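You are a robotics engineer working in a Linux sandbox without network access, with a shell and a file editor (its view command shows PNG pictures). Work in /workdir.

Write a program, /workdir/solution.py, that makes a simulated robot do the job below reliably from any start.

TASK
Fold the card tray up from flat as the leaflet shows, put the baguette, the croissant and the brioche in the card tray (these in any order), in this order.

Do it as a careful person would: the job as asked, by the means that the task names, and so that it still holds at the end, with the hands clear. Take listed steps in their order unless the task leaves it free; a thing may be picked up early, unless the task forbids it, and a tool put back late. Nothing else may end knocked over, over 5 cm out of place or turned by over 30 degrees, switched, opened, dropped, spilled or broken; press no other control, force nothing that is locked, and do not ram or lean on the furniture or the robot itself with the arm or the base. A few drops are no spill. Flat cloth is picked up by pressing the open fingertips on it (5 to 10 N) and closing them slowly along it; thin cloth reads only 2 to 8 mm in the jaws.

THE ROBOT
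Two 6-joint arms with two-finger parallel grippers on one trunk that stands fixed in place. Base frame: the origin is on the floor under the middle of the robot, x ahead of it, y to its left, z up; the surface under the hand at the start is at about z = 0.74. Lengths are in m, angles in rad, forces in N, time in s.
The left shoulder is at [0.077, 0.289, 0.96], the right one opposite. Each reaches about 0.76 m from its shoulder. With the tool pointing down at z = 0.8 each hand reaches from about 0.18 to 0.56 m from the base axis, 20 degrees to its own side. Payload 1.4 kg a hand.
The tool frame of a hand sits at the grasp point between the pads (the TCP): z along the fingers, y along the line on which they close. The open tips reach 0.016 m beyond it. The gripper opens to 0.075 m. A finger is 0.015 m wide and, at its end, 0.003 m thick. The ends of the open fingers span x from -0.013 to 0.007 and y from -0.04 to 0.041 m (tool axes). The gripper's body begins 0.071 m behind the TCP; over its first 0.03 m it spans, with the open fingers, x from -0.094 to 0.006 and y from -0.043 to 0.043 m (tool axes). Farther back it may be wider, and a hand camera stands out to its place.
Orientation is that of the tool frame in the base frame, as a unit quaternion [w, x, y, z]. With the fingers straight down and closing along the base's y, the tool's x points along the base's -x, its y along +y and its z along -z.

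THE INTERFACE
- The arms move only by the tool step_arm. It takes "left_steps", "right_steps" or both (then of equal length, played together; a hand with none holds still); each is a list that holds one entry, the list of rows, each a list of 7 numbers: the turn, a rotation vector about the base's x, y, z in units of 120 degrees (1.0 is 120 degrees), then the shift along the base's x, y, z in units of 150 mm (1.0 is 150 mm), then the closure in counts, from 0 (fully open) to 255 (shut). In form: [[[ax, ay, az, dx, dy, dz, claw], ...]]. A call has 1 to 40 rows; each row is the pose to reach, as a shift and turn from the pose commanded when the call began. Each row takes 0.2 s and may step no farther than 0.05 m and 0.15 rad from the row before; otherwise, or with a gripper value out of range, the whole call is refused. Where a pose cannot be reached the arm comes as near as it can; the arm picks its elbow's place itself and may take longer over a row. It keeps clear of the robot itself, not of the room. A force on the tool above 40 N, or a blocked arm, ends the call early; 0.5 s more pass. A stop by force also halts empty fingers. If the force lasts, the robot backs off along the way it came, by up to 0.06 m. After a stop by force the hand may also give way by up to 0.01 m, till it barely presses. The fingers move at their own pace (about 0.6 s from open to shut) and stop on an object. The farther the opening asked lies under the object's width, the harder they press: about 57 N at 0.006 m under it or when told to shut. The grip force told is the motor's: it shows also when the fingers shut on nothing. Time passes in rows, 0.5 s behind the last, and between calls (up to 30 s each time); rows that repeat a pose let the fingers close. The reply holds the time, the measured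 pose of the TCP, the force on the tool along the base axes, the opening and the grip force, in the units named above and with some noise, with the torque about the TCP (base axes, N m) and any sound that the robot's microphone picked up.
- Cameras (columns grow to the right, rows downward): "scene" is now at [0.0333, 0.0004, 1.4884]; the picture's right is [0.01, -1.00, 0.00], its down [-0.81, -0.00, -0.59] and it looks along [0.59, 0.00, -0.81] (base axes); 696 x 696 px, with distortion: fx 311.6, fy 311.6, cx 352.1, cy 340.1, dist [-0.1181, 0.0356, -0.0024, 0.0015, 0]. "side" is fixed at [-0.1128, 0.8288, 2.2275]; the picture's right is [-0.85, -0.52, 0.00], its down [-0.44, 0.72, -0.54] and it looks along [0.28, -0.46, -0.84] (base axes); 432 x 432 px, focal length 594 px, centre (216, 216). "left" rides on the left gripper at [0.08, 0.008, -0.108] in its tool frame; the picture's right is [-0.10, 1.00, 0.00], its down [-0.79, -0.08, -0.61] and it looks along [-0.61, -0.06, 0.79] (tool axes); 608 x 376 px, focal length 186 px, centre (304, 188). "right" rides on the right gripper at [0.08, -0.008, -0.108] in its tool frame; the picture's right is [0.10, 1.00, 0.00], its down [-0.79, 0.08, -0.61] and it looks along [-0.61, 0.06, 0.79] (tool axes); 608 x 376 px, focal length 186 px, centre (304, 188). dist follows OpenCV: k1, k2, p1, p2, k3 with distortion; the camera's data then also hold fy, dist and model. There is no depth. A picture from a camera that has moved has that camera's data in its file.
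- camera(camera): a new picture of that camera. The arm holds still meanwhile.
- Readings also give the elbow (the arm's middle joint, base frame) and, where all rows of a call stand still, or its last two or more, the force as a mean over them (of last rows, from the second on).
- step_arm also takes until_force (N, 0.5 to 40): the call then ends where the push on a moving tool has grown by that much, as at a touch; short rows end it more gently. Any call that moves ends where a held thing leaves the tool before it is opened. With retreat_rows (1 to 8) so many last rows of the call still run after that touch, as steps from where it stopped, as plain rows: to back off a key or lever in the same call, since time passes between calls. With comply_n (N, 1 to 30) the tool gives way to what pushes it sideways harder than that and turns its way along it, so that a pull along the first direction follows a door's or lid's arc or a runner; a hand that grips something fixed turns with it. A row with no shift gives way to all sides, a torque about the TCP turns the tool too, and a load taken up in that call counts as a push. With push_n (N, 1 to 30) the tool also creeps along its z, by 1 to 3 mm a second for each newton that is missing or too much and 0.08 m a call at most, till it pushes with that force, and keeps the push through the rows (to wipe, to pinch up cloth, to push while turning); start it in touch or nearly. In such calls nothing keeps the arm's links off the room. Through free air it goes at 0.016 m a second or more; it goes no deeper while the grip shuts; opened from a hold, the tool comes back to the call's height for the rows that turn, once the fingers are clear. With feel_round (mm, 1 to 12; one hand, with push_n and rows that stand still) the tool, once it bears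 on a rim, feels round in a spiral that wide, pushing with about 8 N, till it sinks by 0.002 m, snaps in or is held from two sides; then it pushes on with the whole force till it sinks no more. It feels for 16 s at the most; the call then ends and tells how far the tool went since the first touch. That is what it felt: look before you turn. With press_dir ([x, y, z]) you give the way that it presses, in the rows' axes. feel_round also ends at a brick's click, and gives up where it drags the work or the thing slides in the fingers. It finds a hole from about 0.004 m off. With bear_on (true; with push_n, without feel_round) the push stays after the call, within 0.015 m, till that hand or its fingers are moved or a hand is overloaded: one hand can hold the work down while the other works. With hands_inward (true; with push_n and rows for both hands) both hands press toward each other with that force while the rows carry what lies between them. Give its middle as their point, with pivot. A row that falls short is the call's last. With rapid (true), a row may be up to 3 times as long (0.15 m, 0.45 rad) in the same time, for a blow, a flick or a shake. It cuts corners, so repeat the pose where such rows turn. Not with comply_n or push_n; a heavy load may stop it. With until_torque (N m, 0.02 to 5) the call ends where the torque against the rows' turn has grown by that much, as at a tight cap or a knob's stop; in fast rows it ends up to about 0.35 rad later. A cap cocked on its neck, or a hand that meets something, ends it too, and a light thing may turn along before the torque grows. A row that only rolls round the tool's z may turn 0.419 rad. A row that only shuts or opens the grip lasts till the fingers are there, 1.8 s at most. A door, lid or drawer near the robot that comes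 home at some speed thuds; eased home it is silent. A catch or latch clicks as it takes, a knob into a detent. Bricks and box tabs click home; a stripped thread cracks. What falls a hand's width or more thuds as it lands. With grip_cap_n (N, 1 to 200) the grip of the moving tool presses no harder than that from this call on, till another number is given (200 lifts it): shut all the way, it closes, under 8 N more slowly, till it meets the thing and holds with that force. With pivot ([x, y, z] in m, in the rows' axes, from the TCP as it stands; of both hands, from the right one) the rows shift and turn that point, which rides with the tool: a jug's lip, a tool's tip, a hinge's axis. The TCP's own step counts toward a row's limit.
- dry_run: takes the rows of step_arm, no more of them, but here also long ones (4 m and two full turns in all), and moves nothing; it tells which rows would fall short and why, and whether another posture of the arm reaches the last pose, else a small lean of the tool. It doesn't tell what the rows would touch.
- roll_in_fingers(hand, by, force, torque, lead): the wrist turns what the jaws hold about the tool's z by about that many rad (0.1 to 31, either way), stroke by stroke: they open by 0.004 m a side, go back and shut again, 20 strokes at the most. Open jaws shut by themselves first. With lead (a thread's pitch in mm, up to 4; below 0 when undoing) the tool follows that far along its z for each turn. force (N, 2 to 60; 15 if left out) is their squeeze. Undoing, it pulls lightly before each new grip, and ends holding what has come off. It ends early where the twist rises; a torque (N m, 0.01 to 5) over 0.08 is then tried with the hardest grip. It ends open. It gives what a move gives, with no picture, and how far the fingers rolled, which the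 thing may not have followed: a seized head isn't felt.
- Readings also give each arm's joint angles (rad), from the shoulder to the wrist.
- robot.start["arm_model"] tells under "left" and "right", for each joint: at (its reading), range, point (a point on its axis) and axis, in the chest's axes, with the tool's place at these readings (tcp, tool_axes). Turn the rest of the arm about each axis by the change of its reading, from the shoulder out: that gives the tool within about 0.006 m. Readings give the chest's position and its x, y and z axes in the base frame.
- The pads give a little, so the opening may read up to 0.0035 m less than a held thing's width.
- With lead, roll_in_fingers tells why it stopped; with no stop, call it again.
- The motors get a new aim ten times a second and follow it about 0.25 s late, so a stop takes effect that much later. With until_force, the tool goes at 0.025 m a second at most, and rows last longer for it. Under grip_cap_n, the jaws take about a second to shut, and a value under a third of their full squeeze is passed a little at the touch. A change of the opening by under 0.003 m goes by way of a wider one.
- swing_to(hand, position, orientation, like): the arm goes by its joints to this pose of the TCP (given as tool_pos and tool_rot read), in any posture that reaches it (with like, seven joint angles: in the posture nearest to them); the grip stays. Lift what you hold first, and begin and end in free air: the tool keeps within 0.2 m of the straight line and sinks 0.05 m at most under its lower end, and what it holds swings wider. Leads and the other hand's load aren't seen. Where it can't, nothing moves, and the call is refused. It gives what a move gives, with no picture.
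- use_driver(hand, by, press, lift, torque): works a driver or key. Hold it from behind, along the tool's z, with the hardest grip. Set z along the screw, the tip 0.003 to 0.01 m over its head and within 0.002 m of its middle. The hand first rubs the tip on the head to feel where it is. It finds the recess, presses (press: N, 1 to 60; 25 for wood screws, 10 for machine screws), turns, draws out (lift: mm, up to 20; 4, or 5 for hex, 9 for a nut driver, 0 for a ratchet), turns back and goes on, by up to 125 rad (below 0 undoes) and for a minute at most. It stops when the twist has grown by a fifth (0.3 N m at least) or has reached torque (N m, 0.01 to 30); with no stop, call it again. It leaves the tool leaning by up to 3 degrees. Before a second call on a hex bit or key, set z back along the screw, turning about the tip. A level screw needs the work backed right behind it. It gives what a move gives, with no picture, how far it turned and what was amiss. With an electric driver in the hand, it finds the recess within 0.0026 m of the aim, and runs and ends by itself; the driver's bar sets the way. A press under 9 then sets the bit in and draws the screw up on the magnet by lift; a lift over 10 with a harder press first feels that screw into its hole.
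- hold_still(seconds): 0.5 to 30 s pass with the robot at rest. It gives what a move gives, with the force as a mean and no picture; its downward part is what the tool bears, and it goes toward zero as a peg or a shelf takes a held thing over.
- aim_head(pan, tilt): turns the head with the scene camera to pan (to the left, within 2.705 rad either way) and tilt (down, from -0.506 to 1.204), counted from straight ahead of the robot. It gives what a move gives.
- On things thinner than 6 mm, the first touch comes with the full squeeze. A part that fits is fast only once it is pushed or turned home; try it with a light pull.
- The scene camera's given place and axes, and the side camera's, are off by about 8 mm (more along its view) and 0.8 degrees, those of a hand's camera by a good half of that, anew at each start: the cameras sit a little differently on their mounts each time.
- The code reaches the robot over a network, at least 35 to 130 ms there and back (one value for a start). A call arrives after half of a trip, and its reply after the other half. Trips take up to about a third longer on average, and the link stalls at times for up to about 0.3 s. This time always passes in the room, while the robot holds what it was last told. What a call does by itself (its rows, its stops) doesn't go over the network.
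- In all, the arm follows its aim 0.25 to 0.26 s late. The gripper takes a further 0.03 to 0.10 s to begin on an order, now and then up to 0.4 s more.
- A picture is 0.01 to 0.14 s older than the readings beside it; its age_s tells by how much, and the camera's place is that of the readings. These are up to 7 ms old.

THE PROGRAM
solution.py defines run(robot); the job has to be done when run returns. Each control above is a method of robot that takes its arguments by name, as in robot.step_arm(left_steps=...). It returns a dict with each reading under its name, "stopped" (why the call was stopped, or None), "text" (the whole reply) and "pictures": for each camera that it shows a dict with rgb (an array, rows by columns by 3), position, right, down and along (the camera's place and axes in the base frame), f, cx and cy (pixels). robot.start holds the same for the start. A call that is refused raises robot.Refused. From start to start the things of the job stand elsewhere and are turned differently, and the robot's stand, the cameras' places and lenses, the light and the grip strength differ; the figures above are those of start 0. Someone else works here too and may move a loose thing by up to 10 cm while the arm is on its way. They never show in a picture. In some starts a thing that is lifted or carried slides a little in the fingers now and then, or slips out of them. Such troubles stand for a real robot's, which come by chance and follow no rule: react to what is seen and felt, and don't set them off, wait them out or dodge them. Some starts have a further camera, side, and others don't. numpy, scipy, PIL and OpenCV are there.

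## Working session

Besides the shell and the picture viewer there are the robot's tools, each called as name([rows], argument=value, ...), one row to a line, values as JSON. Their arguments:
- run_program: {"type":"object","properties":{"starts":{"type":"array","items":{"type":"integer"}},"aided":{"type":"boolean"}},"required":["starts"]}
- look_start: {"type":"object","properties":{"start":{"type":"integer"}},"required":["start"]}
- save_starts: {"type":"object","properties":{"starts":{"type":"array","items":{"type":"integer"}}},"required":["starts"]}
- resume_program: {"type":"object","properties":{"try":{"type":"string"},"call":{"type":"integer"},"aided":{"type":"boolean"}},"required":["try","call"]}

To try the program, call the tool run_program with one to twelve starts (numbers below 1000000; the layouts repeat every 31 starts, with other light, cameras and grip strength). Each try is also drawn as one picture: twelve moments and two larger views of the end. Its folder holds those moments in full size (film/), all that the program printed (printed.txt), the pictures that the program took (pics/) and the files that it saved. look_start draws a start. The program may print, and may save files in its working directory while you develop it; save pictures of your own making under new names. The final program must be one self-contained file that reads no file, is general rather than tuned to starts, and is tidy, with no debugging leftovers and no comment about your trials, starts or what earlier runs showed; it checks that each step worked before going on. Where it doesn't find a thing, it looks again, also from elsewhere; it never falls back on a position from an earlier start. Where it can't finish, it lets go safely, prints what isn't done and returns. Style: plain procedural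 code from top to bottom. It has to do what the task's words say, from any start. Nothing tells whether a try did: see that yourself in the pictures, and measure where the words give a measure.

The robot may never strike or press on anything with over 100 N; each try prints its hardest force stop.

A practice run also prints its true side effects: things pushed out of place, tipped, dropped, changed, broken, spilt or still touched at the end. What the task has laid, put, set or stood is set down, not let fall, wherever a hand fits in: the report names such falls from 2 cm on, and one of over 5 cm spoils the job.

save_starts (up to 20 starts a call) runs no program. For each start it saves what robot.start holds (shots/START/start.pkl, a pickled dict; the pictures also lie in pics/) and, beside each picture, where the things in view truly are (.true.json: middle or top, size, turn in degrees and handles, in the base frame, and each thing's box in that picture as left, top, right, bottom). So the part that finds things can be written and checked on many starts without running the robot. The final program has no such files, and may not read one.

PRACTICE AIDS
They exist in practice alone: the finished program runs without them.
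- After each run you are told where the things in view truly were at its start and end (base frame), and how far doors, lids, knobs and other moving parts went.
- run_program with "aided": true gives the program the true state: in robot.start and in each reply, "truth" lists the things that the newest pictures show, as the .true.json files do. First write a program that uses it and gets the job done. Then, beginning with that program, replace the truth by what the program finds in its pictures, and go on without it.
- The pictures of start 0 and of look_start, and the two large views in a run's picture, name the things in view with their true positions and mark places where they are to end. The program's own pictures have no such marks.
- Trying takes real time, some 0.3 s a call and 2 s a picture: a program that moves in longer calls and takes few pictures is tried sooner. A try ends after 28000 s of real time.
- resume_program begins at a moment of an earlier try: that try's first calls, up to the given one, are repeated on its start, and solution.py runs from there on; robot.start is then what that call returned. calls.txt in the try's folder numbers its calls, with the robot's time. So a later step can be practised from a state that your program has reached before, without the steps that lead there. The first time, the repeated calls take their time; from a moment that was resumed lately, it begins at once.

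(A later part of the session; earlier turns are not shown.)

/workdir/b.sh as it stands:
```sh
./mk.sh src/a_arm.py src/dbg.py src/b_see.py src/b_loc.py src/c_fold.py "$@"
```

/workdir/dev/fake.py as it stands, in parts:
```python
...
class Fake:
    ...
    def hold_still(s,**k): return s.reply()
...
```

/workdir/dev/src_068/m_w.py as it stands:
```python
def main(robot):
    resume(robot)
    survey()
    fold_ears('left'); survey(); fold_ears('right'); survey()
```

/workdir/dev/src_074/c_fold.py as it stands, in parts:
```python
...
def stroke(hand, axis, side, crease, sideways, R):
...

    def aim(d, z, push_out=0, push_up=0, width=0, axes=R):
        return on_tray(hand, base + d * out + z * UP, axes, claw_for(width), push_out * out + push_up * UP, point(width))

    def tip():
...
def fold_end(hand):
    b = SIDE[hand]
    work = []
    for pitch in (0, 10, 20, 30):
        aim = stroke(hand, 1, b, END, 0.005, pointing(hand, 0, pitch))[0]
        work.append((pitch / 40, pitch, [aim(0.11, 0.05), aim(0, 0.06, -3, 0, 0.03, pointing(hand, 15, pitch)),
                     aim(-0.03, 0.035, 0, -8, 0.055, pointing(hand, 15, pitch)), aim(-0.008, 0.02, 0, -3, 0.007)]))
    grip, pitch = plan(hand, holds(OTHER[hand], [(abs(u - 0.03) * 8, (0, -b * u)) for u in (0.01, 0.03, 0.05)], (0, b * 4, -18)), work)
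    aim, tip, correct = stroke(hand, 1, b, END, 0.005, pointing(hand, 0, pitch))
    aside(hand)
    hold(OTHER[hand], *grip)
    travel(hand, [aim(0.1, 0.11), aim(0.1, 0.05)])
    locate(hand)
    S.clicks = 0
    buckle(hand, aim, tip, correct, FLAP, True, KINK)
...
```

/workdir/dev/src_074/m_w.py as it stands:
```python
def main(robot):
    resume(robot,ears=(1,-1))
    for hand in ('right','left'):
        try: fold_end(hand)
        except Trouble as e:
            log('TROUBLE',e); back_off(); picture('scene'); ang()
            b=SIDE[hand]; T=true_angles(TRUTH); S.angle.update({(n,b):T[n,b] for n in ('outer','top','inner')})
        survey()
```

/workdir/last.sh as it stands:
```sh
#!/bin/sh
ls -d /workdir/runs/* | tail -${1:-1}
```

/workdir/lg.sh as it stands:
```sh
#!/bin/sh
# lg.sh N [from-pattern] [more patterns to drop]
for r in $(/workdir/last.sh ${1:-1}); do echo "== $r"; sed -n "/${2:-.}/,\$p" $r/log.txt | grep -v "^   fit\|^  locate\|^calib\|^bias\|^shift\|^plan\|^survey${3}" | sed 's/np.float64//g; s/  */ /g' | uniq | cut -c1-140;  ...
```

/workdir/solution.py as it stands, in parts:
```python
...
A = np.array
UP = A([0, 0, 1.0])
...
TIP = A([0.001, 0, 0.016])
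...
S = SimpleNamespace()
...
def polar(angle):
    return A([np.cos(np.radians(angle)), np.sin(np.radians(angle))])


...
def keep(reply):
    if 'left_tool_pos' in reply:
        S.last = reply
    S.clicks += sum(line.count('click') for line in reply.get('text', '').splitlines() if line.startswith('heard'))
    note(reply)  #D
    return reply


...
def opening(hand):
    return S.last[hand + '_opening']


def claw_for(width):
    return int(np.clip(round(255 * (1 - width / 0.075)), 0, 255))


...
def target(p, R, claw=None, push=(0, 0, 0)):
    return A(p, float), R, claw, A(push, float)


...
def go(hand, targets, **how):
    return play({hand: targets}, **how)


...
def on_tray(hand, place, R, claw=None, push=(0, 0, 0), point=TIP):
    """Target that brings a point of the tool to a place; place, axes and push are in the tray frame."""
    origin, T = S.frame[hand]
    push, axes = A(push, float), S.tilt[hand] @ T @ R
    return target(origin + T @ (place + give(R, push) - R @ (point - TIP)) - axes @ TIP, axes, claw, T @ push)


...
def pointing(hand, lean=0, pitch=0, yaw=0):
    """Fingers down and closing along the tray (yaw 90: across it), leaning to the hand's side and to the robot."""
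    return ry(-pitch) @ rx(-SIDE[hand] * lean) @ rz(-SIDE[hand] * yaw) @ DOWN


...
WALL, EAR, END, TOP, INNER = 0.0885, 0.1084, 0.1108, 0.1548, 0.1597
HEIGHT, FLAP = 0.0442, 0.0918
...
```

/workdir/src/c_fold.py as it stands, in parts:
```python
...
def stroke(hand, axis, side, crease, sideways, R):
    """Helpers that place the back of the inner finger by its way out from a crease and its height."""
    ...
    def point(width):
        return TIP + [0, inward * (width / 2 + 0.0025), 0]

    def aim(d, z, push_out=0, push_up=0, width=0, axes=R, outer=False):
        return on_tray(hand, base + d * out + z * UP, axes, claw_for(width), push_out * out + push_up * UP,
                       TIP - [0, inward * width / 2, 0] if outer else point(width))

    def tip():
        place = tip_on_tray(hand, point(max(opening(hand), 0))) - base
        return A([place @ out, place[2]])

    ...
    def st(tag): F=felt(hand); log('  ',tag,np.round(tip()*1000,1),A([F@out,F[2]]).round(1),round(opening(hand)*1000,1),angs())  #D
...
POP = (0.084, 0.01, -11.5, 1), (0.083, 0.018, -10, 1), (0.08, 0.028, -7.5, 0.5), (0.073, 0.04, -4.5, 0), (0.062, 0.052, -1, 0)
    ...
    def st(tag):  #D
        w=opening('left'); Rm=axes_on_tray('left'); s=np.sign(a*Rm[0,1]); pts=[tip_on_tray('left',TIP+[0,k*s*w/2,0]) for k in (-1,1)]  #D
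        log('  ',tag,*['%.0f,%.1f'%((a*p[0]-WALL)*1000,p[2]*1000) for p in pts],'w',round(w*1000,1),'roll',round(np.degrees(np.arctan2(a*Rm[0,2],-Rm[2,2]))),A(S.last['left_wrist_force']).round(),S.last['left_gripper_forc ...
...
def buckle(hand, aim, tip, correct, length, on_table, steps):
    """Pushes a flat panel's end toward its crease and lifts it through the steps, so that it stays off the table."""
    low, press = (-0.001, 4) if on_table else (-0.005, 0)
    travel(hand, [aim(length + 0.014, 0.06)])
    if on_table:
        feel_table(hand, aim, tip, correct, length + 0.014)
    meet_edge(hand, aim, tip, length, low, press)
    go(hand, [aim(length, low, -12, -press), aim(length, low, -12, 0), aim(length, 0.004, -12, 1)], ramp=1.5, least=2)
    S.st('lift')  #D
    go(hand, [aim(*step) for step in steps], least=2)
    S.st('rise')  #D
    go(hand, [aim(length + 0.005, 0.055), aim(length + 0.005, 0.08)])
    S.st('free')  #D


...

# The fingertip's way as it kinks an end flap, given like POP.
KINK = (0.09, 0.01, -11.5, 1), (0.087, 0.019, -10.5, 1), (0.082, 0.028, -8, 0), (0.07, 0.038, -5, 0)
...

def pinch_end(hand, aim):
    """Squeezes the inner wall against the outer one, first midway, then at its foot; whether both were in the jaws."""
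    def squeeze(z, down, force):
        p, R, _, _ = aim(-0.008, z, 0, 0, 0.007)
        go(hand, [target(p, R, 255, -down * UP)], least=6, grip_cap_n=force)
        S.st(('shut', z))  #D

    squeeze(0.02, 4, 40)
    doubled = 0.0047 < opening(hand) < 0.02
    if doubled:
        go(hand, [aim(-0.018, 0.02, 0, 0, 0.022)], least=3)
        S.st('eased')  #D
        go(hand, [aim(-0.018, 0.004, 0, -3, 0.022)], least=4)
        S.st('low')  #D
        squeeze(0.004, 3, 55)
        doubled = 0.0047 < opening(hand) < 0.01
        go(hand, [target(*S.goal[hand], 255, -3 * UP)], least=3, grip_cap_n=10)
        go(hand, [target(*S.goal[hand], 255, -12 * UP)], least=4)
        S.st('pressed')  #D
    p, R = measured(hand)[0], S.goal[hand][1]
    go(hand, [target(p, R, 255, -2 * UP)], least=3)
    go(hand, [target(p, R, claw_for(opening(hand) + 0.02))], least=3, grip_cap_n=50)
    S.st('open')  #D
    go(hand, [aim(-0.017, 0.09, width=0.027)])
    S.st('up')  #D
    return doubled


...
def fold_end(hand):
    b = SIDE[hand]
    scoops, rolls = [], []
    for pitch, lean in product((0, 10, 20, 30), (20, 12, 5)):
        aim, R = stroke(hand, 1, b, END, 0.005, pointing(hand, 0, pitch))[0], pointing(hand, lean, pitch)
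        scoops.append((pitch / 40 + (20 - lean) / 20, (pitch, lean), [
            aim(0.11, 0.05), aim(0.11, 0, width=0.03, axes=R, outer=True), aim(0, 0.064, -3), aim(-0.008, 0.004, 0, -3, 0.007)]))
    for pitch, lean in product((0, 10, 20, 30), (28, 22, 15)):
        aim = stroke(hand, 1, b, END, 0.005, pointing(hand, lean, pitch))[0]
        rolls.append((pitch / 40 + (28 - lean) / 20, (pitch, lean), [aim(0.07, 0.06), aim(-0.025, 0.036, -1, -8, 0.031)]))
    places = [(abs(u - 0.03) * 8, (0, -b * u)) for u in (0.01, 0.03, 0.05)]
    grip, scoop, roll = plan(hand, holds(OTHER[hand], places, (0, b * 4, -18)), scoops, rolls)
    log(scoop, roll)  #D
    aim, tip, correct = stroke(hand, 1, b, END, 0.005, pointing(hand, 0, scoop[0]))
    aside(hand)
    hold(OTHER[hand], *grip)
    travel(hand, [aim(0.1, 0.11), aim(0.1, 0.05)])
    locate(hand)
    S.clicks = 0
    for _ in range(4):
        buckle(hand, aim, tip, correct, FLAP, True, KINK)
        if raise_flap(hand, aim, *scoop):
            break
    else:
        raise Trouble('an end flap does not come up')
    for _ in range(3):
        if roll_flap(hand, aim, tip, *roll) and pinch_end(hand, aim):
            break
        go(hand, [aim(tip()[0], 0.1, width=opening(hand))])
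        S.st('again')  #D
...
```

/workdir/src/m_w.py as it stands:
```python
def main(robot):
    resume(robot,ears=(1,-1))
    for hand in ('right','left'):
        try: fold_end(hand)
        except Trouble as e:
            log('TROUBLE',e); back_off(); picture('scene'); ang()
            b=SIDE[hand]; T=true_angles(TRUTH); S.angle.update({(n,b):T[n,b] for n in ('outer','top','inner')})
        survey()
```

```bash
cd /workdir && python3 - <<'E'
s=open('src/c_fold.py').read()
a=s.index("# The fingertip's way as it kinks an end flap"); b=s.index("def pinch_end(")
new='''# The fingertip's way as it kinks an end flap, lays its inner wall over and presses both creases, given like POP.
KINK = ((0.09, 0.01, -11.5, 1), (0.087, 0.019, -10.5, 1), (0.082, 0.028, -8, 0), (0.07, 0.035, -5, 0), (0.055, 0.033, -2.5, 0),
        (0.04, 0.032, -2, 0), (0.029, 0.026, -1, -2), (0.024, 0.015, 0, -4), (0.023, 0.008, 0, -18),
        (0.024, 0.012, 0, -2), (0.04, 0.035, 0, 0))

# The inner fingertip's way over an end that stands half up: out from the crease, height and opening in mm.
ROLL = A([(55, 57, 0), (30, 57, 10), (10, 57, 36), (-10, 54, 38), (-22, 51, 36), (-27, 48, 34)])


def raise_flap(hand, aim):
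    """Grips the inner wall, which stands up from the table, and pulls the flap upright; whether it was in the jaws."""
    def arc(angle, out=0):
        return aim(*(HEIGHT * polar(angle) + [-0.0025, 0.022]), out)

    go(hand, [aim(0.018, z, width=0.044) for z in (0.08, 0.05)])
    go(hand, [aim(0.018, 0.025, width=0.044)], least=4)
    S.st('round')  #D
    go(hand, [arc(4)], least=6, grip_cap_n=50)
    S.st('grip')  #D
    held = 0.0006 < opening(hand) < 0.012
    if held:
        for angle, out in ((15, -1), (30, -1), (50, -1.5), (70, -2), (92, -3)):
            go(hand, [arc(angle, out)], least=2)
            S.st(('arc', angle))  #D
        keep(S.robot.hold_still(seconds=2))
        go(hand, [arc(70), arc(45)], least=2)
        S.st('back')  #D
    go(hand, [target(*S.goal[hand], claw_for(0.03))], least=3)
    go(hand, [aim(0.012, 0.1, width=0.03)])
    S.st('free')  #D
    return held


def roll_flap(hand, aim, tip, pitch, lean):
    """Pushes the flap over the ears and its inner wall down, the outer finger backing it; whether that went down.

    Where it rests on the ears, the finger works it to and fro until it drops.
    """
    R = pointing(hand, lean, pitch)
    go(hand, [aim(0.06, 0.1, axes=R)])
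    for d, z, width in ROLL / 1000:  #D
        go(hand, [aim(d, z, -1, 0, width, R)], least=2); S.st((round(d*1000),round(z*1000)))  #D
    for d, out, down in ((-25, 0, 2), (-23, 1, 4), (-19, 3, 5), (-25, -1, 7), (-19, 4, 9), (-25, -1, 12), (-19, 4, 14)):
        go(hand, [aim(d / 1000, 0.036, out, -down, 0.031, pointing(hand, 0.6 * lean, pitch))], least=4)
        S.st((d, out, down))  #D
        if tip()[1] < 0.038:
            break
    else:
        return False
    for _ in range(4):
        if tip()[1] < 0.028:
            break
        go(hand, [aim(-0.022, 0.025, 0.5, -down, 0.027, pointing(hand, 3, pitch))], least=3)
        S.st((25, down))  #D
        down += 2.5
    return tip()[1] < 0.033


'''
s=s[:a]+new+s[b:]
a=s.index("    for pitch, lean in product((0, 10, 20, 30), (20, 12, 5)):"); b=s.index("    for pitch, lean in product((0, 10, 20, 30), (28, 22, 15)):")
s=s[:a]+'''    for pitch in (0, 10, 20, 30):
        aim = stroke(hand, 1, b, END, 0.005, pointing(hand, 0, pitch))[0]
        scoops.append((pitch / 40, pitch, [aim(0.11, 0.05), aim(0.023, 0.008, 0, -18), aim(0, 0.064, -3), aim(-0.008, 0.004, 0, -3, 0.007)]))
'''+s[b:]
s=s.replace("pointing(hand, 0, scoop[0])","pointing(hand, 0, scoop)").replace("raise_flap(hand, aim, *scoop)","raise_flap(hand, aim)")
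s=s.replace('''    go(hand, [aim(*step) for step in steps], least=2)
    S.st('rise')  #D
    go(hand, [aim(length + 0.005, 0.055), aim(length + 0.005, 0.08)])
''','''    if steps is KINK:  #D
      go(hand, [aim(*step) for step in steps[:3]], least=2)  #D
      for step in steps[3:]: go(hand, [aim(*step)], least=2); S.st(step)  #D
    else:  #D
      go(hand, [aim(*step) for step in steps], least=2)
    S.st('rise')  #D
    go(hand, [aim(length + 0.005, 0.055), aim(length + 0.005, 0.08)])
''')
s=s.replace('''axes=R, outer=False):
        return on_tray(hand, base + d * out + z * UP, axes, claw_for(width), push_out * out + push_up * UP,
                       TIP - [0, inward * width / 2, 0] if outer else point(width))
''','''axes=R):
        return on_tray(hand, base + d * out + z * UP, axes, claw_for(width), push_out * out + push_up * UP, point(width))
''')
open('src/c_fold.py','w').write(s)
E
./b.sh src/m_w.py; python3 -c "import solution"; grep -n "outer=" solution.py
```

```text
(no output)
```

resume_program(try="071_start20", call=223, aided=true)

```text
start 20: the program ran to its end; ended at 691 s after 194 calls; force stops 0; side effects: none; picture: runs/076_start20/film.png
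truly, at the start (base frame, m): card tray middle [0.389, 0.123, 0.741], turned -83.0 degrees; baguette middle [0.581, -0.311, 0.77], turned 173.0 degrees; card tray inside top [0.393, 0.123, 0.742], turned -83.0 degrees; croissant middle [0.407, -0.291, 0.771], turned 173.0 degrees; brioche middle [0.499, -0.271, 0.78], turned 173.0 degrees; card tray front wall middle [0.279, 0.109, 0.741], turned to 0.0 degrees (shut 90.0, open 0.0); card tray right front ear middle [0.3, -0.038, 0.741], turned to 0.0 degrees (shut 90.0, open 0.0); wooden bread board middle [0.494, -0.301, 0.746], turned 173.0 degrees; card tray right outer wall middle [0.406, -0.009, 0.741], turned to 0.0 degrees (shut 90.0, open 0.0); card tray right wall top middle [0.409, -0.033, 0.741], turned to 0.0 degrees (shut 90.0, open 0.0); card tray right inner wall middle [0.412, -0.057, 0.741], turned to 0.0 degrees (shut 90.0, open 0.0); card tray left front ear middle [0.262, 0.256, 0.741], turned to 0.0 degrees (shut 90.0, open 0.0); card tray left outer wall middle [0.372, 0.255, 0.741], turned to 0.0 degrees (shut 90.0, open 0.0); card tray left wall top middle [0.369, 0.279, 0.741], turned to 0.0 degrees (shut 90.0, open 0.0); card tray back wall middle [0.499, 0.137, 0.741], turned to 0.0 degrees (shut 90.0, open 0.0); card tray right back ear middle [0.516, -0.01, 0.741], turned to 0.0 degrees (shut 90.0, open 0.0)
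truly, at the end (base frame, m): card tray middle [0.393, 0.108, 0.741], turned -92.0 degrees; baguette middle [0.581, -0.311, 0.77], turned 173.0 degrees; card tray inside top [0.397, 0.108, 0.742], turned -92.0 degrees; croissant middle [0.407, -0.291, 0.771], turned 173.0 degrees; brioche middle [0.499, -0.271, 0.78], turned 173.0 degrees; card tray left front ear middle [0.34, 0.221, 0.771], turned to 85.3 degrees (shut 90.0, open 0.0); card tray left wall top middle [0.397, 0.261, 0.742], turned to 156.5 degrees (shut 90.0, open 0.0); card tray left outer wall middle [0.397, 0.241, 0.741], turned to 0.0 degrees (shut 90.0, open 0.0); card tray left inner wall middle [0.397, 0.237, 0.743], turned to 22.1 degrees (shut 90.0, open 0.0); wooden bread board middle [0.494, -0.301, 0.746], turned 173.0 degrees; card tray left back ear middle [0.451, 0.221, 0.77], turned to 81.4 degrees (shut 90.0, open 0.0); card tray front wall middle [0.299, 0.111, 0.762], turned to 74.8 degrees (shut 90.0, open 0.0)
truly, parts that move: card tray front wall turns from 90 (shut) to 0 (open) degrees: 0 at the start, 0 to 86.9 on the way, 74.8 at the end; card tray right front ear turns from 90 (shut) to 0 (open) degrees: 0 at the start, 0 to 91.1 on the way, 80.7 at the end; card tray right outer wall turns from 90 (shut) to 0 (open) degrees: 0 at the start, -0.3 to 90.6 on the way, 42.1 at the end; card tray right wall top turns from 90 (shut) to 0 (open) degrees: 0 at the start, 0 to 54.4 on the way, 27.9 at the end; card tray right inner wall turns from 90 (shut) to 0 (open) degrees: 0 at the start, -6.5 to 156 on the way, 61.1 at the end; card tray left front ear turns from 90 (shut) to 0 (open) degrees: 0 at the start, 0 to 104.7 on the way, 85.3 at the end; card tray left outer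 wall turns from 90 (shut) to 0 (open) degrees: 0 at the start, -0.3 to 8.4 on the way, 0 at the end; card tray left wall top turns from 90 (shut) to 0 (open) degrees: 0 at the start, 0 to 156.7 on the way, 156.5 at the end
```

```bash
cd /workdir; ./lg.sh 1 '^hold' | head -120
```

```text
== /workdir/runs/076_start20
hold [ 0.4 52.5 1.5] [-1.1, 4.6, 17.5]
 down [107.9 -0.7] [-0.1 -5.7] 0.0 F=82 B=83 RFe=81 RBe=82 LFe=86 LBe=83
 meet [90.1 -0.2] [-4. -4.] 0.0 
 push [90.5 -0.1] [-6.8 -4.4] 0.0 
 lift [89.6 5.1] [-11.8 2.7] 0.0 Rt=3 Ri=3
 (0.07, 0.035, -5, 0) [64.1 41.9] [-3.3 -2.3] 0.0 Rt=27 Ri=41
 (0.055, 0.033, -2.5, 0) [53.7 43.9] [-2.6 -3.9] 0.0 Ri=56
 (0.04, 0.032, -2, 0) [38.6 37.2] [-1.8 -1.8] 0.0 Ro=2 Rt=24 Ri=80
 (0.029, 0.026, -1, -2) [34.4 27.1] [-0.9 -2.6] 0.0 Ro=-0 Rt=23 Ri=98
 (0.024, 0.015, 0, -4) [34.9 14. ] [-2.4 -5.5] 0.0 Rt=22 Ri=119
 (0.023, 0.008, 0, -18) [32. 4.2] [ -1.8 -18.6] 0.0 Rt=24 Ri=156
 (0.024, 0.012, 0, -2) [32.2 7.4] [-0.7 1.8] 0.0 F=80 B=82 RBe=83 Rt=18 Ri=152
 (0.04, 0.035, 0, 0) [44.5 30.2] [0.2 2.1] 0.0 Ro=1 Rt=11 Ri=92
 rise [44.5 30.2] [0.2 2.1] 0.0 
 free [98.9 77.9] [0.2 2.5] 0.0 Ri=86
 round [19.2 26.4] [-0. -2.] 44.6 
 grip [46.4 25.5] [-1.2 0.3] 1.1 RBe=82 Ro=-0 Rt=9 Ri=82
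 ('arc', 15) [44.9 27.7] [-2. 4.1] 1.1 Ro=2 Ri=81
 ('arc', 30) [43.4 35.9] [-2.4 4.8] 1.1 Ro=11 Ri=72
 ('arc', 50) [37.8 49.2] [-3.3 2.2] 1.1 Ro=28 Ri=55
 ('arc', 70) [23.1 65.4] [-3.8 -0.6] 1.1 Ro=55 Rt=7 Ri=30
 ('arc', 92) [-0.7 74. ] [-3.5 -2.6] 1.1 RFe=89 RBe=89 Ro=86 Ri=-2
 back [38.3 51.1] [-1.2 0.3] 1.1 RFe=81 RBe=82 Ro=30 Rt=11 Ri=51
 free [12.2 97.5] [-0.2 2.2] 30.2 Ro=36 Ri=38
 (55, 57) [53.8 57.1] [-1.1 -1.4] 0.0 
 (30, 57) [25.8 60.4] [-0.8 -0.9] 10.1 Ro=50 Ri=42
 (10, 57) [ 8.4 61.2] [-1.8 -2.4] 36.0 RFe=82 RBe=83 Ro=58 Rt=12 Ri=58
 (-10, 54) [-12.8 59.1] [-1.5 -1.8] 37.8 RFe=86 RBe=87 Ro=75 Ri=63
 (-22, 51) [-24.6 56.7] [-1.7 -2.2] 35.6 RFe=88 RBe=88 Ro=83 Rt=14 Ri=66
 (-27, 48) [-30.3 54.2] [-2.2 -2.6] 34.2 RFe=91 Ro=87 Ri=68
 (-25, 0, 2) [-27.5 39.8] [ 0.2 -3.8] 31.3 F=82 RFe=90 Ro=89 Rt=18 Ri=95
 (-23, 1, 4) [-24.7 36. ] [ 1.2 -0.6] 31.7 Rt=19 Ri=103
 (25, 4) [-25.6 23.4] [ 1.4 -3.4] 27.0 F=83 B=83 Rt=23 Ri=116
 ('shut', 0.02) [-6.1 20.4] [ 0.1 -4.2] 5.0 F=85 B=84 RBe=90 Ro=91 Rt=51 Ri=128
 eased [-21.7 23.1] [ 0.1 -1. ] 22.3 Ro=88 Rt=36 Ri=112
 low [-19.3 2.4] [ 0.6 -3.8] 22.3 Rt=37 Ri=121
 ('shut', 0.004) [-4.7 3.1] [-0.2 -1.5] 5.4 Ro=91 Rt=52 Ri=127
 pressed [-4.7 2.8] [-0.6 -7.5] 5.8 Rt=54 Ri=125
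 open [-17.9 4.7] [ 0.1 -0.7] 25.9 Ro=89 Rt=43 Ri=117
 up [-16.4 85.7] [0.3 2.8] 27.0 RFe=84 RBe=85 Ro=52 Rt=29 Ri=63
ridge [ -0.7 -105.4 47.2] F=87 B=87 RFe=86 RBe=86 Ro=47 Rt=33 Ri=89
CLICKS 0
 #81 tray [0.394, 0.107, 0.741] -91.0 tilt 0 F=84 B=86 RFe=83 RBe=85 LFe=86 LBe=83 Ro=47 Rt=29 Ri=63
TROUBLE the tabs of an end have not clicked home
 #84 tray [0.394, 0.107, 0.741] -91.0 tilt 0 F=84 B=86 RFe=83 RBe=85 LFe=86 LBe=83 Ro=47 Rt=29 Ri=63
walls 83 89
 #87 tray [0.394, 0.107, 0.741] -91.0 tilt 0 F=84 B=86 RFe=83 RBe=85 LFe=86 LBe=83 Ro=47 Rt=29 Ri=63
0 (0, 28)
hold [ -1.1 -32.2 1.7] [-0.9, -6.7, 18.8]
 down [105. -1.4] [ 0.1 -5.3] 0.0 F=84 RFe=81 RBe=84 Ro=42 Rt=29 Ri=63
 meet [95.1 -0.3] [-5.6 -2.3] 0.0 
 push [89.6 -0.5] [-8.1 -3.5] 0.0 
 lift [89.5 4. ] [-10.9 3.1] 0.0 Lt=3 Li=3
 (0.07, 0.035, -5, 0) [70.8 37.3] [-4.6 1.1] 0.0 Lt=38 Li=17
 (0.055, 0.033, -2.5, 0) [68.8 36.9] [-5.9 -2.9] 0.0 
 (0.04, 0.032, -2, 0) [62.9 40.1] [-7.5 -3.2] 0.0 Lt=46 Li=19
 (0.029, 0.026, -1, -2) [59.4 41.2] [-7.7 -9.2] 0.0 Lt=48 Li=21
 (0.024, 0.015, 0, -4) [74.4 29. ] [-10.3 -13.7] 0.0 Lt=30 Li=13
 (0.023, 0.008, 0, -18) [86.7 -0.3] [-12.6 -12.9] 0.0 Lt=2 Li=-1
 (0.024, 0.012, 0, -2) [82.6 17. ] [-12.5 -3.4] 0.0 Lt=16 Li=7
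 (0.04, 0.035, 0, 0) [64.9 40.4] [-4.1 -1.2] 0.0 Lt=44 Li=18
 rise [64.9 40.4] [-4.1 -1.2] 0.0 
 free [101. 78.] [-0.1 3.5] 0.0 Lt=18 Li=6
 round [19.4 24.3] [ 0.1 -1.9] 44.6 
 grip [40.7 23.6] [0.1 1. ] 0.0 
 free [10.2 97.9] [-0.1 3.3] 29.9 
 down [104.7 -0.9] [-0.1 -5.6] 0.0 
 meet [94.5 -0.2] [-5.6 -1.1] 0.0 
 push [89.3 -0.5] [-8. -3.3] 0.0 
 lift [79.2 15.1] [-8.7 -0.5] 0.0 Lt=34 Li=14
 (0.07, 0.035, -5, 0) [53.4 34.3] [-0.5 2.4] 0.0 Lo=8 Lt=58 Li=18
 (0.055, 0.033, -2.5, 0) [47. 34.2] [-1.2 -1.1] 0.0 Lt=65
 (0.04, 0.032, -2, 0) [37.6 34.3] [-1.9 -1. ] 0.0 Lt=77
 (0.029, 0.026, -1, -2) [31.4 27. ] [-2. -3.6] 0.0 Lo=1 Lt=98
 (0.024, 0.015, 0, -4) [32.2 12.3] [-1.9 -4.6] 0.0 Lo=-0 Lt=121 Li=16
 (0.023, 0.008, 0, -18) [27.2 3.4] [ -1. -17.6] 0.0 LFe=105 LBe=105 Lt=156 Li=23
 (0.024, 0.012, 0, -2) [26. 6.3] [-0. 3.1] 0.0 F=78 B=85 RBe=82 LFe=88
 (0.04, 0.035, 0, 0) [41.1 34.3] [0.2 2.5] 0.0 F=77
 rise [41.1 34.3] [0.2 2.5] 0.0 
 free [99. 78.1] [-0. 3.1] 0.0 
 round [19.1 24.5] [ 0.2 -1.9] 44.3 F=76
 grip [39.9 24.6] [0.2 0.6] 0.0 
 free [11. 99.] [-0.2 2.6] 29.9 
 down [105.5 -0.9] [-0.3 -5.7] 0.0 
 meet [93.2 -0.4] [-5.3 -1.7] 0.0 
 push [74.7 -0.4] [-4.8 -2.9] 0.0 
 lift [43.8 4.3] [-0.2 3.6] 0.0 Lo=1 Li=22
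 (0.07, 0.035, -5, 0) [48.1 34. ] [0.2 2.4] 0.0 
 (0.055, 0.033, -2.5, 0) [39.4 33. ] [-0.1 -0.1] 0.0 
 (0.04, 0.032, -2, 0) [27.6 33.8] [-0.1 -0.6] 0.0 
 (0.029, 0.026, -1, -2) [21. 24.3] [-0.2 -1.5] 0.0 
 (0.024, 0.015, 0, -4) [24.6 7.2] [ 0.1 -1.7] 0.0 
 (0.023, 0.008, 0, -18) [24.1 3.2] [ -0.5 -17.2] 0.0 LFe=85 LBe=83 Lo=-0 Li=24
 (0.024, 0.012, 0, -2) [25.1 7. ] [-0. 2.6] 0.0 B=80
 (0.04, 0.035, 0, 0) [40. 34.4] [0.4 2.2] 0.0 Li=22
 rise [40. 34.4] [0.4 2.2] 0.0 
 free [98.6 78.1] [0.1 3.7] 0.0 B=79
 round [19.4 24.9] [ 0.1 -2.1] 44.3 
 grip [40. 24.9] [0.3 0.5] 0.0 
 free [10.9 97.7] [-0.2 3.1] 29.9 
 down [104.9 -1.1] [-0.1 -5.5] 0.0 
 meet [91.9 -0.3] [-5. -0.9] 0.0 
 push [73.3 -0.6] [-4.5 -3.5] 0.0 
 lift [46.8 3.6] [-1.2 3.9] 0.0 B=77 Lo=2
 (0.07, 0.035, -5, 0) [47.5 34. ] [0.2 2.4] 0.0 
 (0.055, 0.033, -2.5, 0) [39.4 32.4] [-0.1 0. ] 0.0 
 (0.04, 0.032, -2, 0) [27.7 32.8] [-0.1 -0.1] 0.0 
 (0.029, 0.026, -1, -2) [21.2 24.9] [-0.2 -1.7] 0.0 
 (0.024, 0.015, 0, -4) [24.8 8.6] [-0. -2.5] 0.0 
 (0.023, 0.008, 0, -18) [23.5 3.1] [ -0.5 -17.2] 0.0 LBe=81 Lo=-0 Li=24
 (0.024, 0.012, 0, -2) [26.7 5.9] [0.1 3.3] 0.0 Li=22
 (0.04, 0.035, 0, 0) [40.5 33.7] [0.3 3.1] 0.0 
 rise [40.5 33.7] [0.3 3.1] 0.0 
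 free [98.5 78.7] [0. 2.9] 0.0 
 round [19.2 24.4] [ 0.3 -1.8] 43.6 
 grip [40.2 25.6] [0.3 0.7] 0.0 
 free [10.4 99. ] [-0.1 2.5] 29.9 
TROUBLE an end flap does not come up
 #183 tray [0.393, 0.108, 0.741] -92.0 tilt 0 F=75 B=77 RFe=81 RBe=82 LFe=85 LBe=81 Ro=42 Rt=28 Ri=61 Lt=156 Li=22
```

```bash
cd /workdir && python3 - <<'E'
s=open('src/c_fold.py').read()
a=s.index("# The fingertip's way as it kinks an end flap"); b=s.index("# The inner fingertip's way over an end that stands half up")
s=s[:a]+'''# The fingertip's way as it kinks an end flap, and as it then lays the inner wall far over, given like POP.
KINK = (0.09, 0.01, -9.5, 1), (0.088, 0.02, -7, 1), (0.083, 0.031, -5.5, 0.5), (0.075, 0.04, -5, 0), (0.066, 0.045, -4, 0)
LAY = ((0.085, 0.004, -2, 0), (0.07, 0.012, -3, 0), (0.055, 0.026, -2.5, 0), (0.04, 0.031, -2, 0), (0.029, 0.025, -1, -2),
       (0.026, 0.016, -0.5, -3))

'''+s[b:]
old=s[s.index("def raise_flap(hand, aim):"):s.index("    S.st('round')  #D\n    go(hand, [arc(4)]")]
s=s.replace(old,'''def raise_flap(hand, aim, pitch):
    """Lays the inner wall over, grips it as it springs up, and pulls the flap upright; whether it was in the jaws."""
    def arc(angle, out=0):
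        return aim(*(HEIGHT * polar(angle) + [-0.0025, 0.026]), out)

    R = pointing(hand, 15, pitch)
    go(hand, [aim(FLAP + 0.014, z, axes=R) for z in (0.05, 0.006)])
    for step in LAY: go(hand, [aim(*step, axes=R)], least=2); S.st(step)  #D
    go(hand, [aim(0.05, 0.04, axes=R), aim(0.07, 0.06, axes=R), aim(0.06, 0.08)])
    go(hand, [aim(0.026, z, width=0.05) for z in (0.08, 0.05)])
    go(hand, [aim(0.026, 0.022, width=0.05)], least=4)
''')
s=s.replace("raise_flap(hand, aim):\n            break","raise_flap(hand, aim, scoop):\n            break")
s=s.replace('''      go(hand, [aim(*step) for step in steps[:3]], least=2)  #D
      for step in steps[3:]:''','''      for step in steps:''')
s=s.replace("[aim(0.11, 0.05), aim(0.023, 0.008, 0, -18), aim(0, 0.064, -3)","[aim(0.11, 0.05), aim(0.106, 0.004, axes=pointing(hand, 15, pitch)), aim(0, 0.064, -3)")
s=s.replace('''        go(hand, [target(*S.goal[hand], 255, -3 * UP)], least=3, grip_cap_n=10)
        go(hand, [target(*S.goal[hand], 255, -12 * UP)], least=4)
        S.st('pressed')  #D
''','')
open('src/c_fold.py','w').write(s)
E
./b.sh src/m_w.py; python3 -c "import solution"; grep -n "raise_flap" solution.py
```

```text
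1057:def raise_flap(hand, aim, pitch):
1165:        if raise_flap(hand, aim, scoop):
```

resume_program(try="071_start20", call=223, aided=true)

```text
start 20: the program ran to its end; ended at 681 s after 195 calls; force stops 0; side effects: none; picture: runs/077_start20/film.png
truly, at the start (base frame, m): card tray middle [0.389, 0.123, 0.741], turned -83.0 degrees; baguette middle [0.581, -0.311, 0.77], turned 173.0 degrees; card tray inside top [0.393, 0.123, 0.742], turned -83.0 degrees; croissant middle [0.407, -0.291, 0.771], turned 173.0 degrees; brioche middle [0.499, -0.271, 0.78], turned 173.0 degrees; card tray front wall middle [0.279, 0.109, 0.741], turned to 0.0 degrees (shut 90.0, open 0.0); card tray right front ear middle [0.3, -0.038, 0.741], turned to 0.0 degrees (shut 90.0, open 0.0); wooden bread board middle [0.494, -0.301, 0.746], turned 173.0 degrees; card tray right outer wall middle [0.406, -0.009, 0.741], turned to 0.0 degrees (shut 90.0, open 0.0); card tray right wall top middle [0.409, -0.033, 0.741], turned to 0.0 degrees (shut 90.0, open 0.0); card tray right inner wall middle [0.412, -0.057, 0.741], turned to 0.0 degrees (shut 90.0, open 0.0); card tray left front ear middle [0.262, 0.256, 0.741], turned to 0.0 degrees (shut 90.0, open 0.0); card tray left outer wall middle [0.372, 0.255, 0.741], turned to 0.0 degrees (shut 90.0, open 0.0); card tray left wall top middle [0.369, 0.279, 0.741], turned to 0.0 degrees (shut 90.0, open 0.0); card tray back wall middle [0.499, 0.137, 0.741], turned to 0.0 degrees (shut 90.0, open 0.0); card tray right back ear middle [0.516, -0.01, 0.741], turned to 0.0 degrees (shut 90.0, open 0.0)
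truly, at the end (base frame, m): card tray middle [0.394, 0.112, 0.741], turned -92.0 degrees; baguette middle [0.581, -0.311, 0.77], turned 173.0 degrees; card tray inside top [0.398, 0.112, 0.742], turned -92.0 degrees; croissant middle [0.407, -0.291, 0.771], turned 173.0 degrees; brioche middle [0.499, -0.271, 0.78], turned 173.0 degrees; card tray left front ear middle [0.345, 0.225, 0.766], turned to 86.1 degrees (shut 90.0, open 0.0); card tray left wall top middle [0.398, 0.25, 0.778], turned to 48.5 degrees (shut 90.0, open 0.0); card tray left inner wall middle [0.397, 0.229, 0.788], turned to 60.1 degrees (shut 90.0, open 0.0); card tray left outer wall middle [0.397, 0.237, 0.758], turned to 51.7 degrees (shut 90.0, open 0.0); wooden bread board middle [0.494, -0.301, 0.746], turned 173.0 degrees; card tray left back ear middle [0.447, 0.222, 0.764], turned to 85.5 degrees (shut 90.0, open 0.0); card tray front wall middle [0.303, 0.115, 0.763], turned to 83.8 degrees (shut 90.0, open 0.0)
truly, parts that move: card tray front wall turns from 90 (shut) to 0 (open) degrees: 0 at the start, 0 to 86.7 on the way, 83.8 at the end; card tray right front ear turns from 90 (shut) to 0 (open) degrees: 0 at the start, 0 to 97 on the way, 83.2 at the end; card tray right outer wall turns from 90 (shut) to 0 (open) degrees: 0 at the start, -0.1 to 91 on the way, 49.6 at the end; card tray right wall top turns from 90 (shut) to 0 (open) degrees: 0 at the start, 0 to 108.8 on the way, 51.1 at the end; card tray right inner wall turns from 90 (shut) to 0 (open) degrees: 0 at the start, -5.4 to 107.3 on the way, 59 at the end; card tray left front ear turns from 90 (shut) to 0 (open) degrees: 0 at the start, 0 to 94 on the way, 86.1 at the end; card tray left outer wall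 turns from 90 (shut) to 0 (open) degrees: 0 at the start, -0.1 to 90.9 on the way, 51.7 at the end; card tray left wall top turns from 90 (shut) to 0 (open) degrees: 0 at the start, 0 to 118.4 on the way, 48.5 at the end
```

```bash
cd /workdir; ./lg.sh 1 '^hold' | head -120
```

```text
== /workdir/runs/077_start20
hold [-1.4 52.8 1.4] [0.6, 5.1, 17.5]
 down [107.7 -0.7] [ 0.1 -5.3] 0.0 F=82 B=83 RFe=81 RBe=82 LFe=86 LBe=83
 meet [90.2 -0.4] [-4. -3.6] 0.0 
 push [90.3 -0.2] [-6.8 -4.7] 0.0 
 lift [89.2 8. ] [-10.9 0.8] 0.0 Rt=5 Ri=5
 (0.09, 0.01, -9.5, 1) [88.3 12.8] [-8.3 1.8] 0.0 Rt=8 Ri=7
 (0.088, 0.02, -7, 1) [86.3 22. ] [-6.7 2.7] 0.0 Ro=6
 (0.083, 0.031, -5.5, 0.5) [83. 31.9] [-4.5 2.5] 0.0 Ro=10 Rt=11 Ri=11
 (0.075, 0.04, -5, 0) [76.9 40.6] [-5.2 -0. ] 0.0 Ro=13 Rt=16 Ri=14
 (0.066, 0.045, -4, 0) [64.8 48.8] [-3.7 -0.5] 0.0 Ro=10 Rt=39
 rise [64.8 48.8] [-3.7 -0.5] 0.0 
 free [98.6 76.5] [0.3 3.1] 0.0 Ro=0 Rt=15 Ri=-0
 (0.085, 0.004, -2, 0) [87.5 6.7] [-2.2 -2.5] 0.0 
 (0.07, 0.012, -3, 0) [85.7 10.8] [-5.7 -2.5] 0.0 Rt=18 Ri=2
 (0.055, 0.026, -2.5, 0) [77.6 25.6] [-6.5 -1.6] 0.0 Rt=32 Ri=9
 (0.04, 0.031, -2, 0) [45.2 36.4] [-3. -1.6] 0.0 Ro=2 Rt=76 Ri=11
 (0.029, 0.025, -1, -2) [42.5 20. ] [-3.3 -3.2] 0.0 Rt=80 Ri=8
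 (0.026, 0.016, -0.5, -3) [42.4 10.7] [-4.2 -4.1] 0.0 Ro=0 Rt=84
 round [27.2 23. ] [-0.5 -2. ] 49.7 Rt=31 Ri=-1
 grip [41.6 31.2] [-0.1 -0.9] 0.0 
 free [11.3 96.4] [0.2 3.1] 29.9 
 down [106.1 -0.8] [-0.4 -5.7] 0.0 
 meet [89.6 -0.5] [-3.9 -4. ] 0.0 
 push [89.4 0. ] [-6.3 -4.4] 0.0 Rt=32
 lift [43.7 20.6] [-2.8 1.2] 0.0 Rt=89 Ri=9
 (0.09, 0.01, -9.5, 1) [45.8 20.4] [-0.2 2.4] 0.0 Rt=85 Ri=7
 (0.088, 0.02, -7, 1) [51.7 24.2] [0.3 3.1] 0.0 Ro=5 Rt=77 Ri=6
 (0.083, 0.031, -5.5, 0.5) [56.8 31.4] [0.1 3.3] 0.0 Ro=7 Rt=69 Ri=4
 (0.075, 0.04, -5, 0) [55.6 39.1] [-0.5 2.5] 0.0 Ro=8 Rt=67
 (0.066, 0.045, -4, 0) [50.8 46.1] [-0.5 0. ] 0.0 Rt=70
 rise [50.8 46.1] [-0.5 0. ] 0.0 
 free [99.5 78.5] [0.1 2.4] 0.0 Ro=1 Rt=46 Ri=1
 (0.085, 0.004, -2, 0) [77.7 8.1] [-0.3 -0.7] 0.0 
 (0.07, 0.012, -3, 0) [61.9 15.4] [-0.9 -0.7] 0.0 Rt=62 Ri=4
 (0.055, 0.026, -2.5, 0) [46.8 27.1] [0.1 1. ] 0.0 Ro=7 Rt=71 Ri=5
 (0.04, 0.031, -2, 0) [40.8 32. ] [-1.5 -1.4] 0.0 Ro=12 Rt=78
 (0.029, 0.025, -1, -2) [36.8 22.4] [-2.5 -4.2] 0.0 Ro=-0 Rt=98 Ri=8
 (0.026, 0.016, -0.5, -3) [37.1 12.2] [-3.3 -4. ] 0.0 Rt=109
 round [26.7 22.7] [-0.4 -1.8] 50.0 Rt=54 Ri=1
 grip [42.5 29.2] [-0.4 -0.1] 1.1 Ro=6 Rt=78 Ri=6
 ('arc', 15) [41. 35.4] [-1.2 2.6] 1.1 Ro=13 Rt=73 Ri=4
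 ('arc', 30) [37.9 44.3] [-1.4 3.2] 1.1 Ro=25 Rt=64 Ri=3
 ('arc', 50) [27.7 57.7] [-1.7 1. ] 1.1 Ro=47 Rt=44 Ri=-0
 ('arc', 70) [14.8 66. ] [-2. 1.] 1.1 F=80 RFe=85 RBe=86 Ro=67 Rt=27 Ri=-3
 ('arc', 92) [-1.4 69.9] [-2.8 0.7] 1.1 RFe=89 RBe=89 Ro=88 Rt=8 Ri=-5
 back [33.6 52.8] [-0.1 1.4] 1.1 RFe=81 RBe=82 Ro=38 Rt=50 Ri=3
 free [12.4 96.3] [0.3 2.8] 30.2 Rt=38
 (55, 57) [53.5 56.8] [-1. -1.2] 0.0 
 (30, 57) [25.5 60.2] [-0.6 -0.7] 10.1 Ro=53 Rt=41
 (10, 57) [ 6.3 61.3] [-1. -1.5] 36.0 RFe=84 RBe=85 Ro=64 Rt=54
 (-10, 54) [-13.6 58.8] [-1.2 -1.7] 37.8 RFe=89 RBe=88 Ro=81 Rt=58
 (-22, 51) [-25.2 55.4] [-1.5 -1.8] 36.0 RFe=96 RBe=93 Ro=90 Rt=61 Ri=5
 (-27, 48) [-29.5 53. ] [-1.7 -2.1] 33.8 F=82 RBe=94 Ro=91 Rt=66
 (-25, 0, 2) [-29.2 39.5] [ 0.4 -3.2] 31.0 F=86 B=86 RFe=90 RBe=90 Rt=93 Ri=8
 (-23, 1, 4) [-25. 34.3] [ 1.3 -0.6] 31.0 Ro=90 Rt=102 Ri=13
 (25, 4) [-26.3 27.8] [ 1.4 -5.2] 27.0 Ri=25
 ('shut', 0.02) [-12.3 25.4] [ 0.4 -6.7] 12.2 Ri=57
 eased [-20.1 18.6] [0.6 0.2] 21.6 Rt=100 Ri=51
 low [-18.9 1.8] [ 0.6 -3.4] 21.6 Ri=59
 ('shut', 0.004) [-5.6 3.1] [-0.2 -1.3] 5.4 Rt=73 Ri=107
 open [-20. 3.7] [ 0.4 -0.2] 25.6 Ro=88 Ri=87
 up [-15.8 86.3] [0.3 3. ] 26.6 RFe=84 RBe=85 Ro=52 Rt=54 Ri=59
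ridge [ -1.5 -106.6 46.6] RFe=87 RBe=87 Ro=53 Rt=50 Ri=69
CLICKS 0
 #108 tray [0.393, 0.107, 0.741] -92.0 tilt 0 F=84 B=86 RFe=84 RBe=86 LFe=86 LBe=83 Ro=51 Rt=51 Ri=60
TROUBLE the tabs of an end have not clicked home
 #111 tray [0.393, 0.107, 0.741] -92.0 tilt 0 F=84 B=86 RFe=84 RBe=86 LFe=86 LBe=83 Ro=51 Rt=51 Ri=60
walls 83 89
 #114 tray [0.393, 0.107, 0.741] -92.0 tilt 0 F=84 B=86 RFe=84 RBe=86 LFe=86 LBe=83 Ro=51 Rt=51 Ri=60
0 (0, 28)
hold [ -3.4 -32.4 1.2] [1.3, -5.7, 19.7]
 down [103.9 -1.2] [-0. -5.3] 0.0 F=84 RFe=84 RBe=86 Ro=51 Ri=60
 meet [92.1 -0.3] [-5. -1.8] 0.0 
 push [89.5 -0.9] [-7.9 -4.5] 0.0 
 lift [89.3 4.2] [-10.9 2.4] 0.0 Lt=3 Li=3
 (0.09, 0.01, -9.5, 1) [87.8 10.1] [-9.6 2.4] 0.0 Lt=6 Li=6
 (0.088, 0.02, -7, 1) [85.7 21.2] [-5.9 2. ] 0.0 Lo=6 Lt=8 Li=8
 (0.083, 0.031, -5.5, 0.5) [81.6 31.1] [-5.7 2.2] 0.0 Lo=10 Lt=12 Li=11
 (0.075, 0.04, -5, 0) [76. 40.8] [-4.6 1.6] 0.0 Lo=12 Lt=17 Li=14
 (0.066, 0.045, -4, 0) [66.2 45.9] [-4.5 1.6] 0.0 Lo=8 Lt=38
 rise [66.2 45.9] [-4.5 1.6] 0.0 
 free [99.4 78.1] [0. 2.9] 0.0 Lo=0 Lt=15 Li=-1
 (0.085, 0.004, -2, 0) [86.8 1.8] [-2.9 -0.5] 0.0 Lt=14
 (0.07, 0.012, -3, 0) [82.8 11.9] [-6.6 -1.7] 0.0 Lt=23 Li=4
 (0.055, 0.026, -2.5, 0) [67.7 30. ] [-6.1 -1.5] 0.0 Lt=43 Li=14
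 (0.04, 0.031, -2, 0) [40.7 32. ] [-2.8 0.4] 0.0 Lo=4 Lt=79 Li=12
 (0.029, 0.025, -1, -2) [34.3 22.9] [-3.1 -4.6] 0.0 Lo=0 Lt=100
 (0.026, 0.016, -0.5, -3) [30.6 15.6] [-2.5 -5.9] 0.0 Lt=118 Li=10
 round [26.8 22.1] [-0. -2.4] 50.0 Lt=59 Li=1
 grip [41.5 26.2] [-0.5 3.7] 1.1 Lo=2 Lt=82 Li=5
 ('arc', 15) [40.3 32.6] [-0.5 4.5] 1.1 Lo=11 Lt=77 Li=3
 ('arc', 30) [37.1 42.2] [-1.8 5.6] 1.1 Lo=23 Lt=66 Li=1
 ('arc', 50) [28. 54.8] [-2.5 4.9] 1.1 Lo=44 Lt=49 Li=-2
 ('arc', 70) [14.1 64.4] [-2.9 3.8] 1.1 RBe=83 LBe=86 Lo=66 Lt=30 Li=-5
 ('arc', 92) [-4.2 67.9] [-3.5 1.4] 1.1 LFe=91 LBe=91 Lo=91 Lt=7 Li=-7
 back [28.9 56.7] [ 0.3 -2. ] 1.1 LFe=86 LBe=83 Lo=49 Lt=40 Li=1
 free [12. 98.3] [0. 3.1] 30.2 B=84
 (55, 57) [51.5 57.6] [-1.2 -1.5] 0.0 
 (30, 57) [27.2 55. ] [-0.6 0.7] 10.1 Lo=52 Lt=44
 (10, 57) [ 7. 56.9] [-1.2 -1.2] 36.0 LBe=86 Lo=67 Lt=58
 (-10, 54) [-13.7 54. ] [-0.6 -0.2] 38.2 LFe=90 LBe=90 Lo=86 Lt=66 Li=3
 (-22, 51) [-22.3 50.1] [-1.8 -2.8] 35.6 LFe=94 LBe=94 Lo=91 Lt=74 Li=5
 (-27, 48) [-29.1 49.1] [-1.5 -2.5] 34.6 Ro=50 Lt=78
 (-25, 0, 2) [-27.4 36.5] [ 0.5 -3.4] 30.6 F=87 RFe=86 RBe=85 LFe=92 LBe=92 Lt=102 Li=9
 (25, 2) [-25.9 30.7] [ 1.4 -4.7] 26.6 Lt=105 Li=17
 (25, 4.5) [-25.8 21.3] [ 1.3 -4.7] 27.0 LFe=90 LBe=90 Li=33
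 ('shut', 0.02) [-14. 20.2] [ 1. -3.9] 13.7 Lo=89 Lt=101 Li=60
 eased [-20.9 19.8] [ 0.7 -0.4] 21.6 Lt=99 Li=49
 low [-18.7 1.2] [ 0.8 -2.9] 21.6 Lt=100 Li=60
 ('shut', 0.004) [-4.2 1.9] [ 0.1 -1.1] 5.4 Lt=71 Li=109
 open [-11.8 1.6] [-0.6 0.1] 25.6 Lt=74 Li=98
 up [-20.3 88.8] [-0. 2.9] 27.4 F=84 RFe=83 LFe=86 LBe=86 Lo=52 Lt=52 Li=60
ridge [ -2.4 107.4 46.1] F=86 B=87 RFe=85 LFe=89 LBe=88 Lo=53 Lt=43 Li=76
CLICKS 0
 #181 tray [0.394, 0.112, 0.741] -92.0 tilt 0 F=84 B=86 RFe=83 RBe=85 LFe=86 LBe=86 Ro=50 Rt=51 Ri=59 Lo=52 Lt=48 Li=60
TROUBLE the tabs of an end have not clicked home
 #184 tray [0.394, 0.112, 0.741] -92.0 tilt 0 F=84 B=86 RFe=83 RBe=85 LFe=86 LBe=86 Ro=50 Rt=51 Ri=59 Lo=52 Lt=48 Li=60
walls 86 88
 #187 tray [0.394, 0.112, 0.741] -92.0 tilt 0 F=84 B=86 RFe=83 RBe=85 LFe=86 LBe=86 Ro=50 Rt=51 Ri=59 Lo=52 Lt=48 Li=60
```

```bash
cd /workdir && python3 - <<'E'
s=open('src/c_fold.py').read()
a=s.index("# The fingertip's way as it kinks an end flap"); b=s.index("# The inner fingertip's way over an end that stands half up")
s=s[:a]+'''# The fingertip's way as it kinks an end flap at its first crease and lays the inner wall far over, given like POP.
KINK = ((0.09, 0.01, -9.5, 1), (0.088, 0.02, -7, 1), (0.083, 0.031, -5.5, 0.5), (0.075, 0.04, -5, 0), (0.066, 0.044, -4, 0),
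        (0.054, 0.045, -3.5, 0), (0.044, 0.041, -3, 0), (0.034, 0.035, -3, -1), (0.026, 0.029, -2.5, -2), (0.023, 0.021, -2, -3),
        (0.05, 0.04, 0, 0))

'''+s[b:]
a=s.index("    R = pointing(hand, 15, pitch)\n    go(hand, [aim(FLAP + 0.014, z, axes=R)"); b=s.index("    go(hand, [aim(0.026, z, width=0.05) for z in (0.08, 0.05)])")
s=s[:a]+s[b:]
s=s.replace("def raise_flap(hand, aim, pitch):","def raise_flap(hand, aim):").replace("raise_flap(hand, aim, scoop)","raise_flap(hand, aim)")
s=s.replace('"""Lays the inner wall over, grips it as it springs up, and pulls the flap upright;','"""Grips the inner wall, which stands up from the table, and pulls the flap upright;')
s=s.replace("aim(0.106, 0.004, axes=pointing(hand, 15, pitch)), ","aim(0.092, 0, -12, -4), ")
s=s.replace('''        go(hand, [aim(-0.018, 0.004, 0, -3, 0.022)], least=4)
        S.st('low')  #D
        squeeze(0.004, 3, 55)
        doubled = 0.0047 < opening(hand) < 0.01
''','''        go(hand, [aim(-0.018, 0.011, 0, -1, 0.022)], least=4)
        S.st('low')  #D
        squeeze(0.011, 0, 55)
        doubled = 0.0047 < opening(hand) < 0.01
        go(hand, [target(*S.goal[hand], 255)], least=5, grip_cap_n=8)
        S.st('light')  #D
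        go(hand, [target(S.goal[hand][0] - 0.008 * UP, S.goal[hand][1], 255, -12 * UP)], least=6)
        S.st('pressed')  #D
''')
open('src/c_fold.py','w').write(s)
E
./b.sh src/m_w.py; python3 -c "import solution"; grep -n "raise_flap" solution.py
```

```text
1057:def raise_flap(hand, aim):
1165:        if raise_flap(hand, aim):
```

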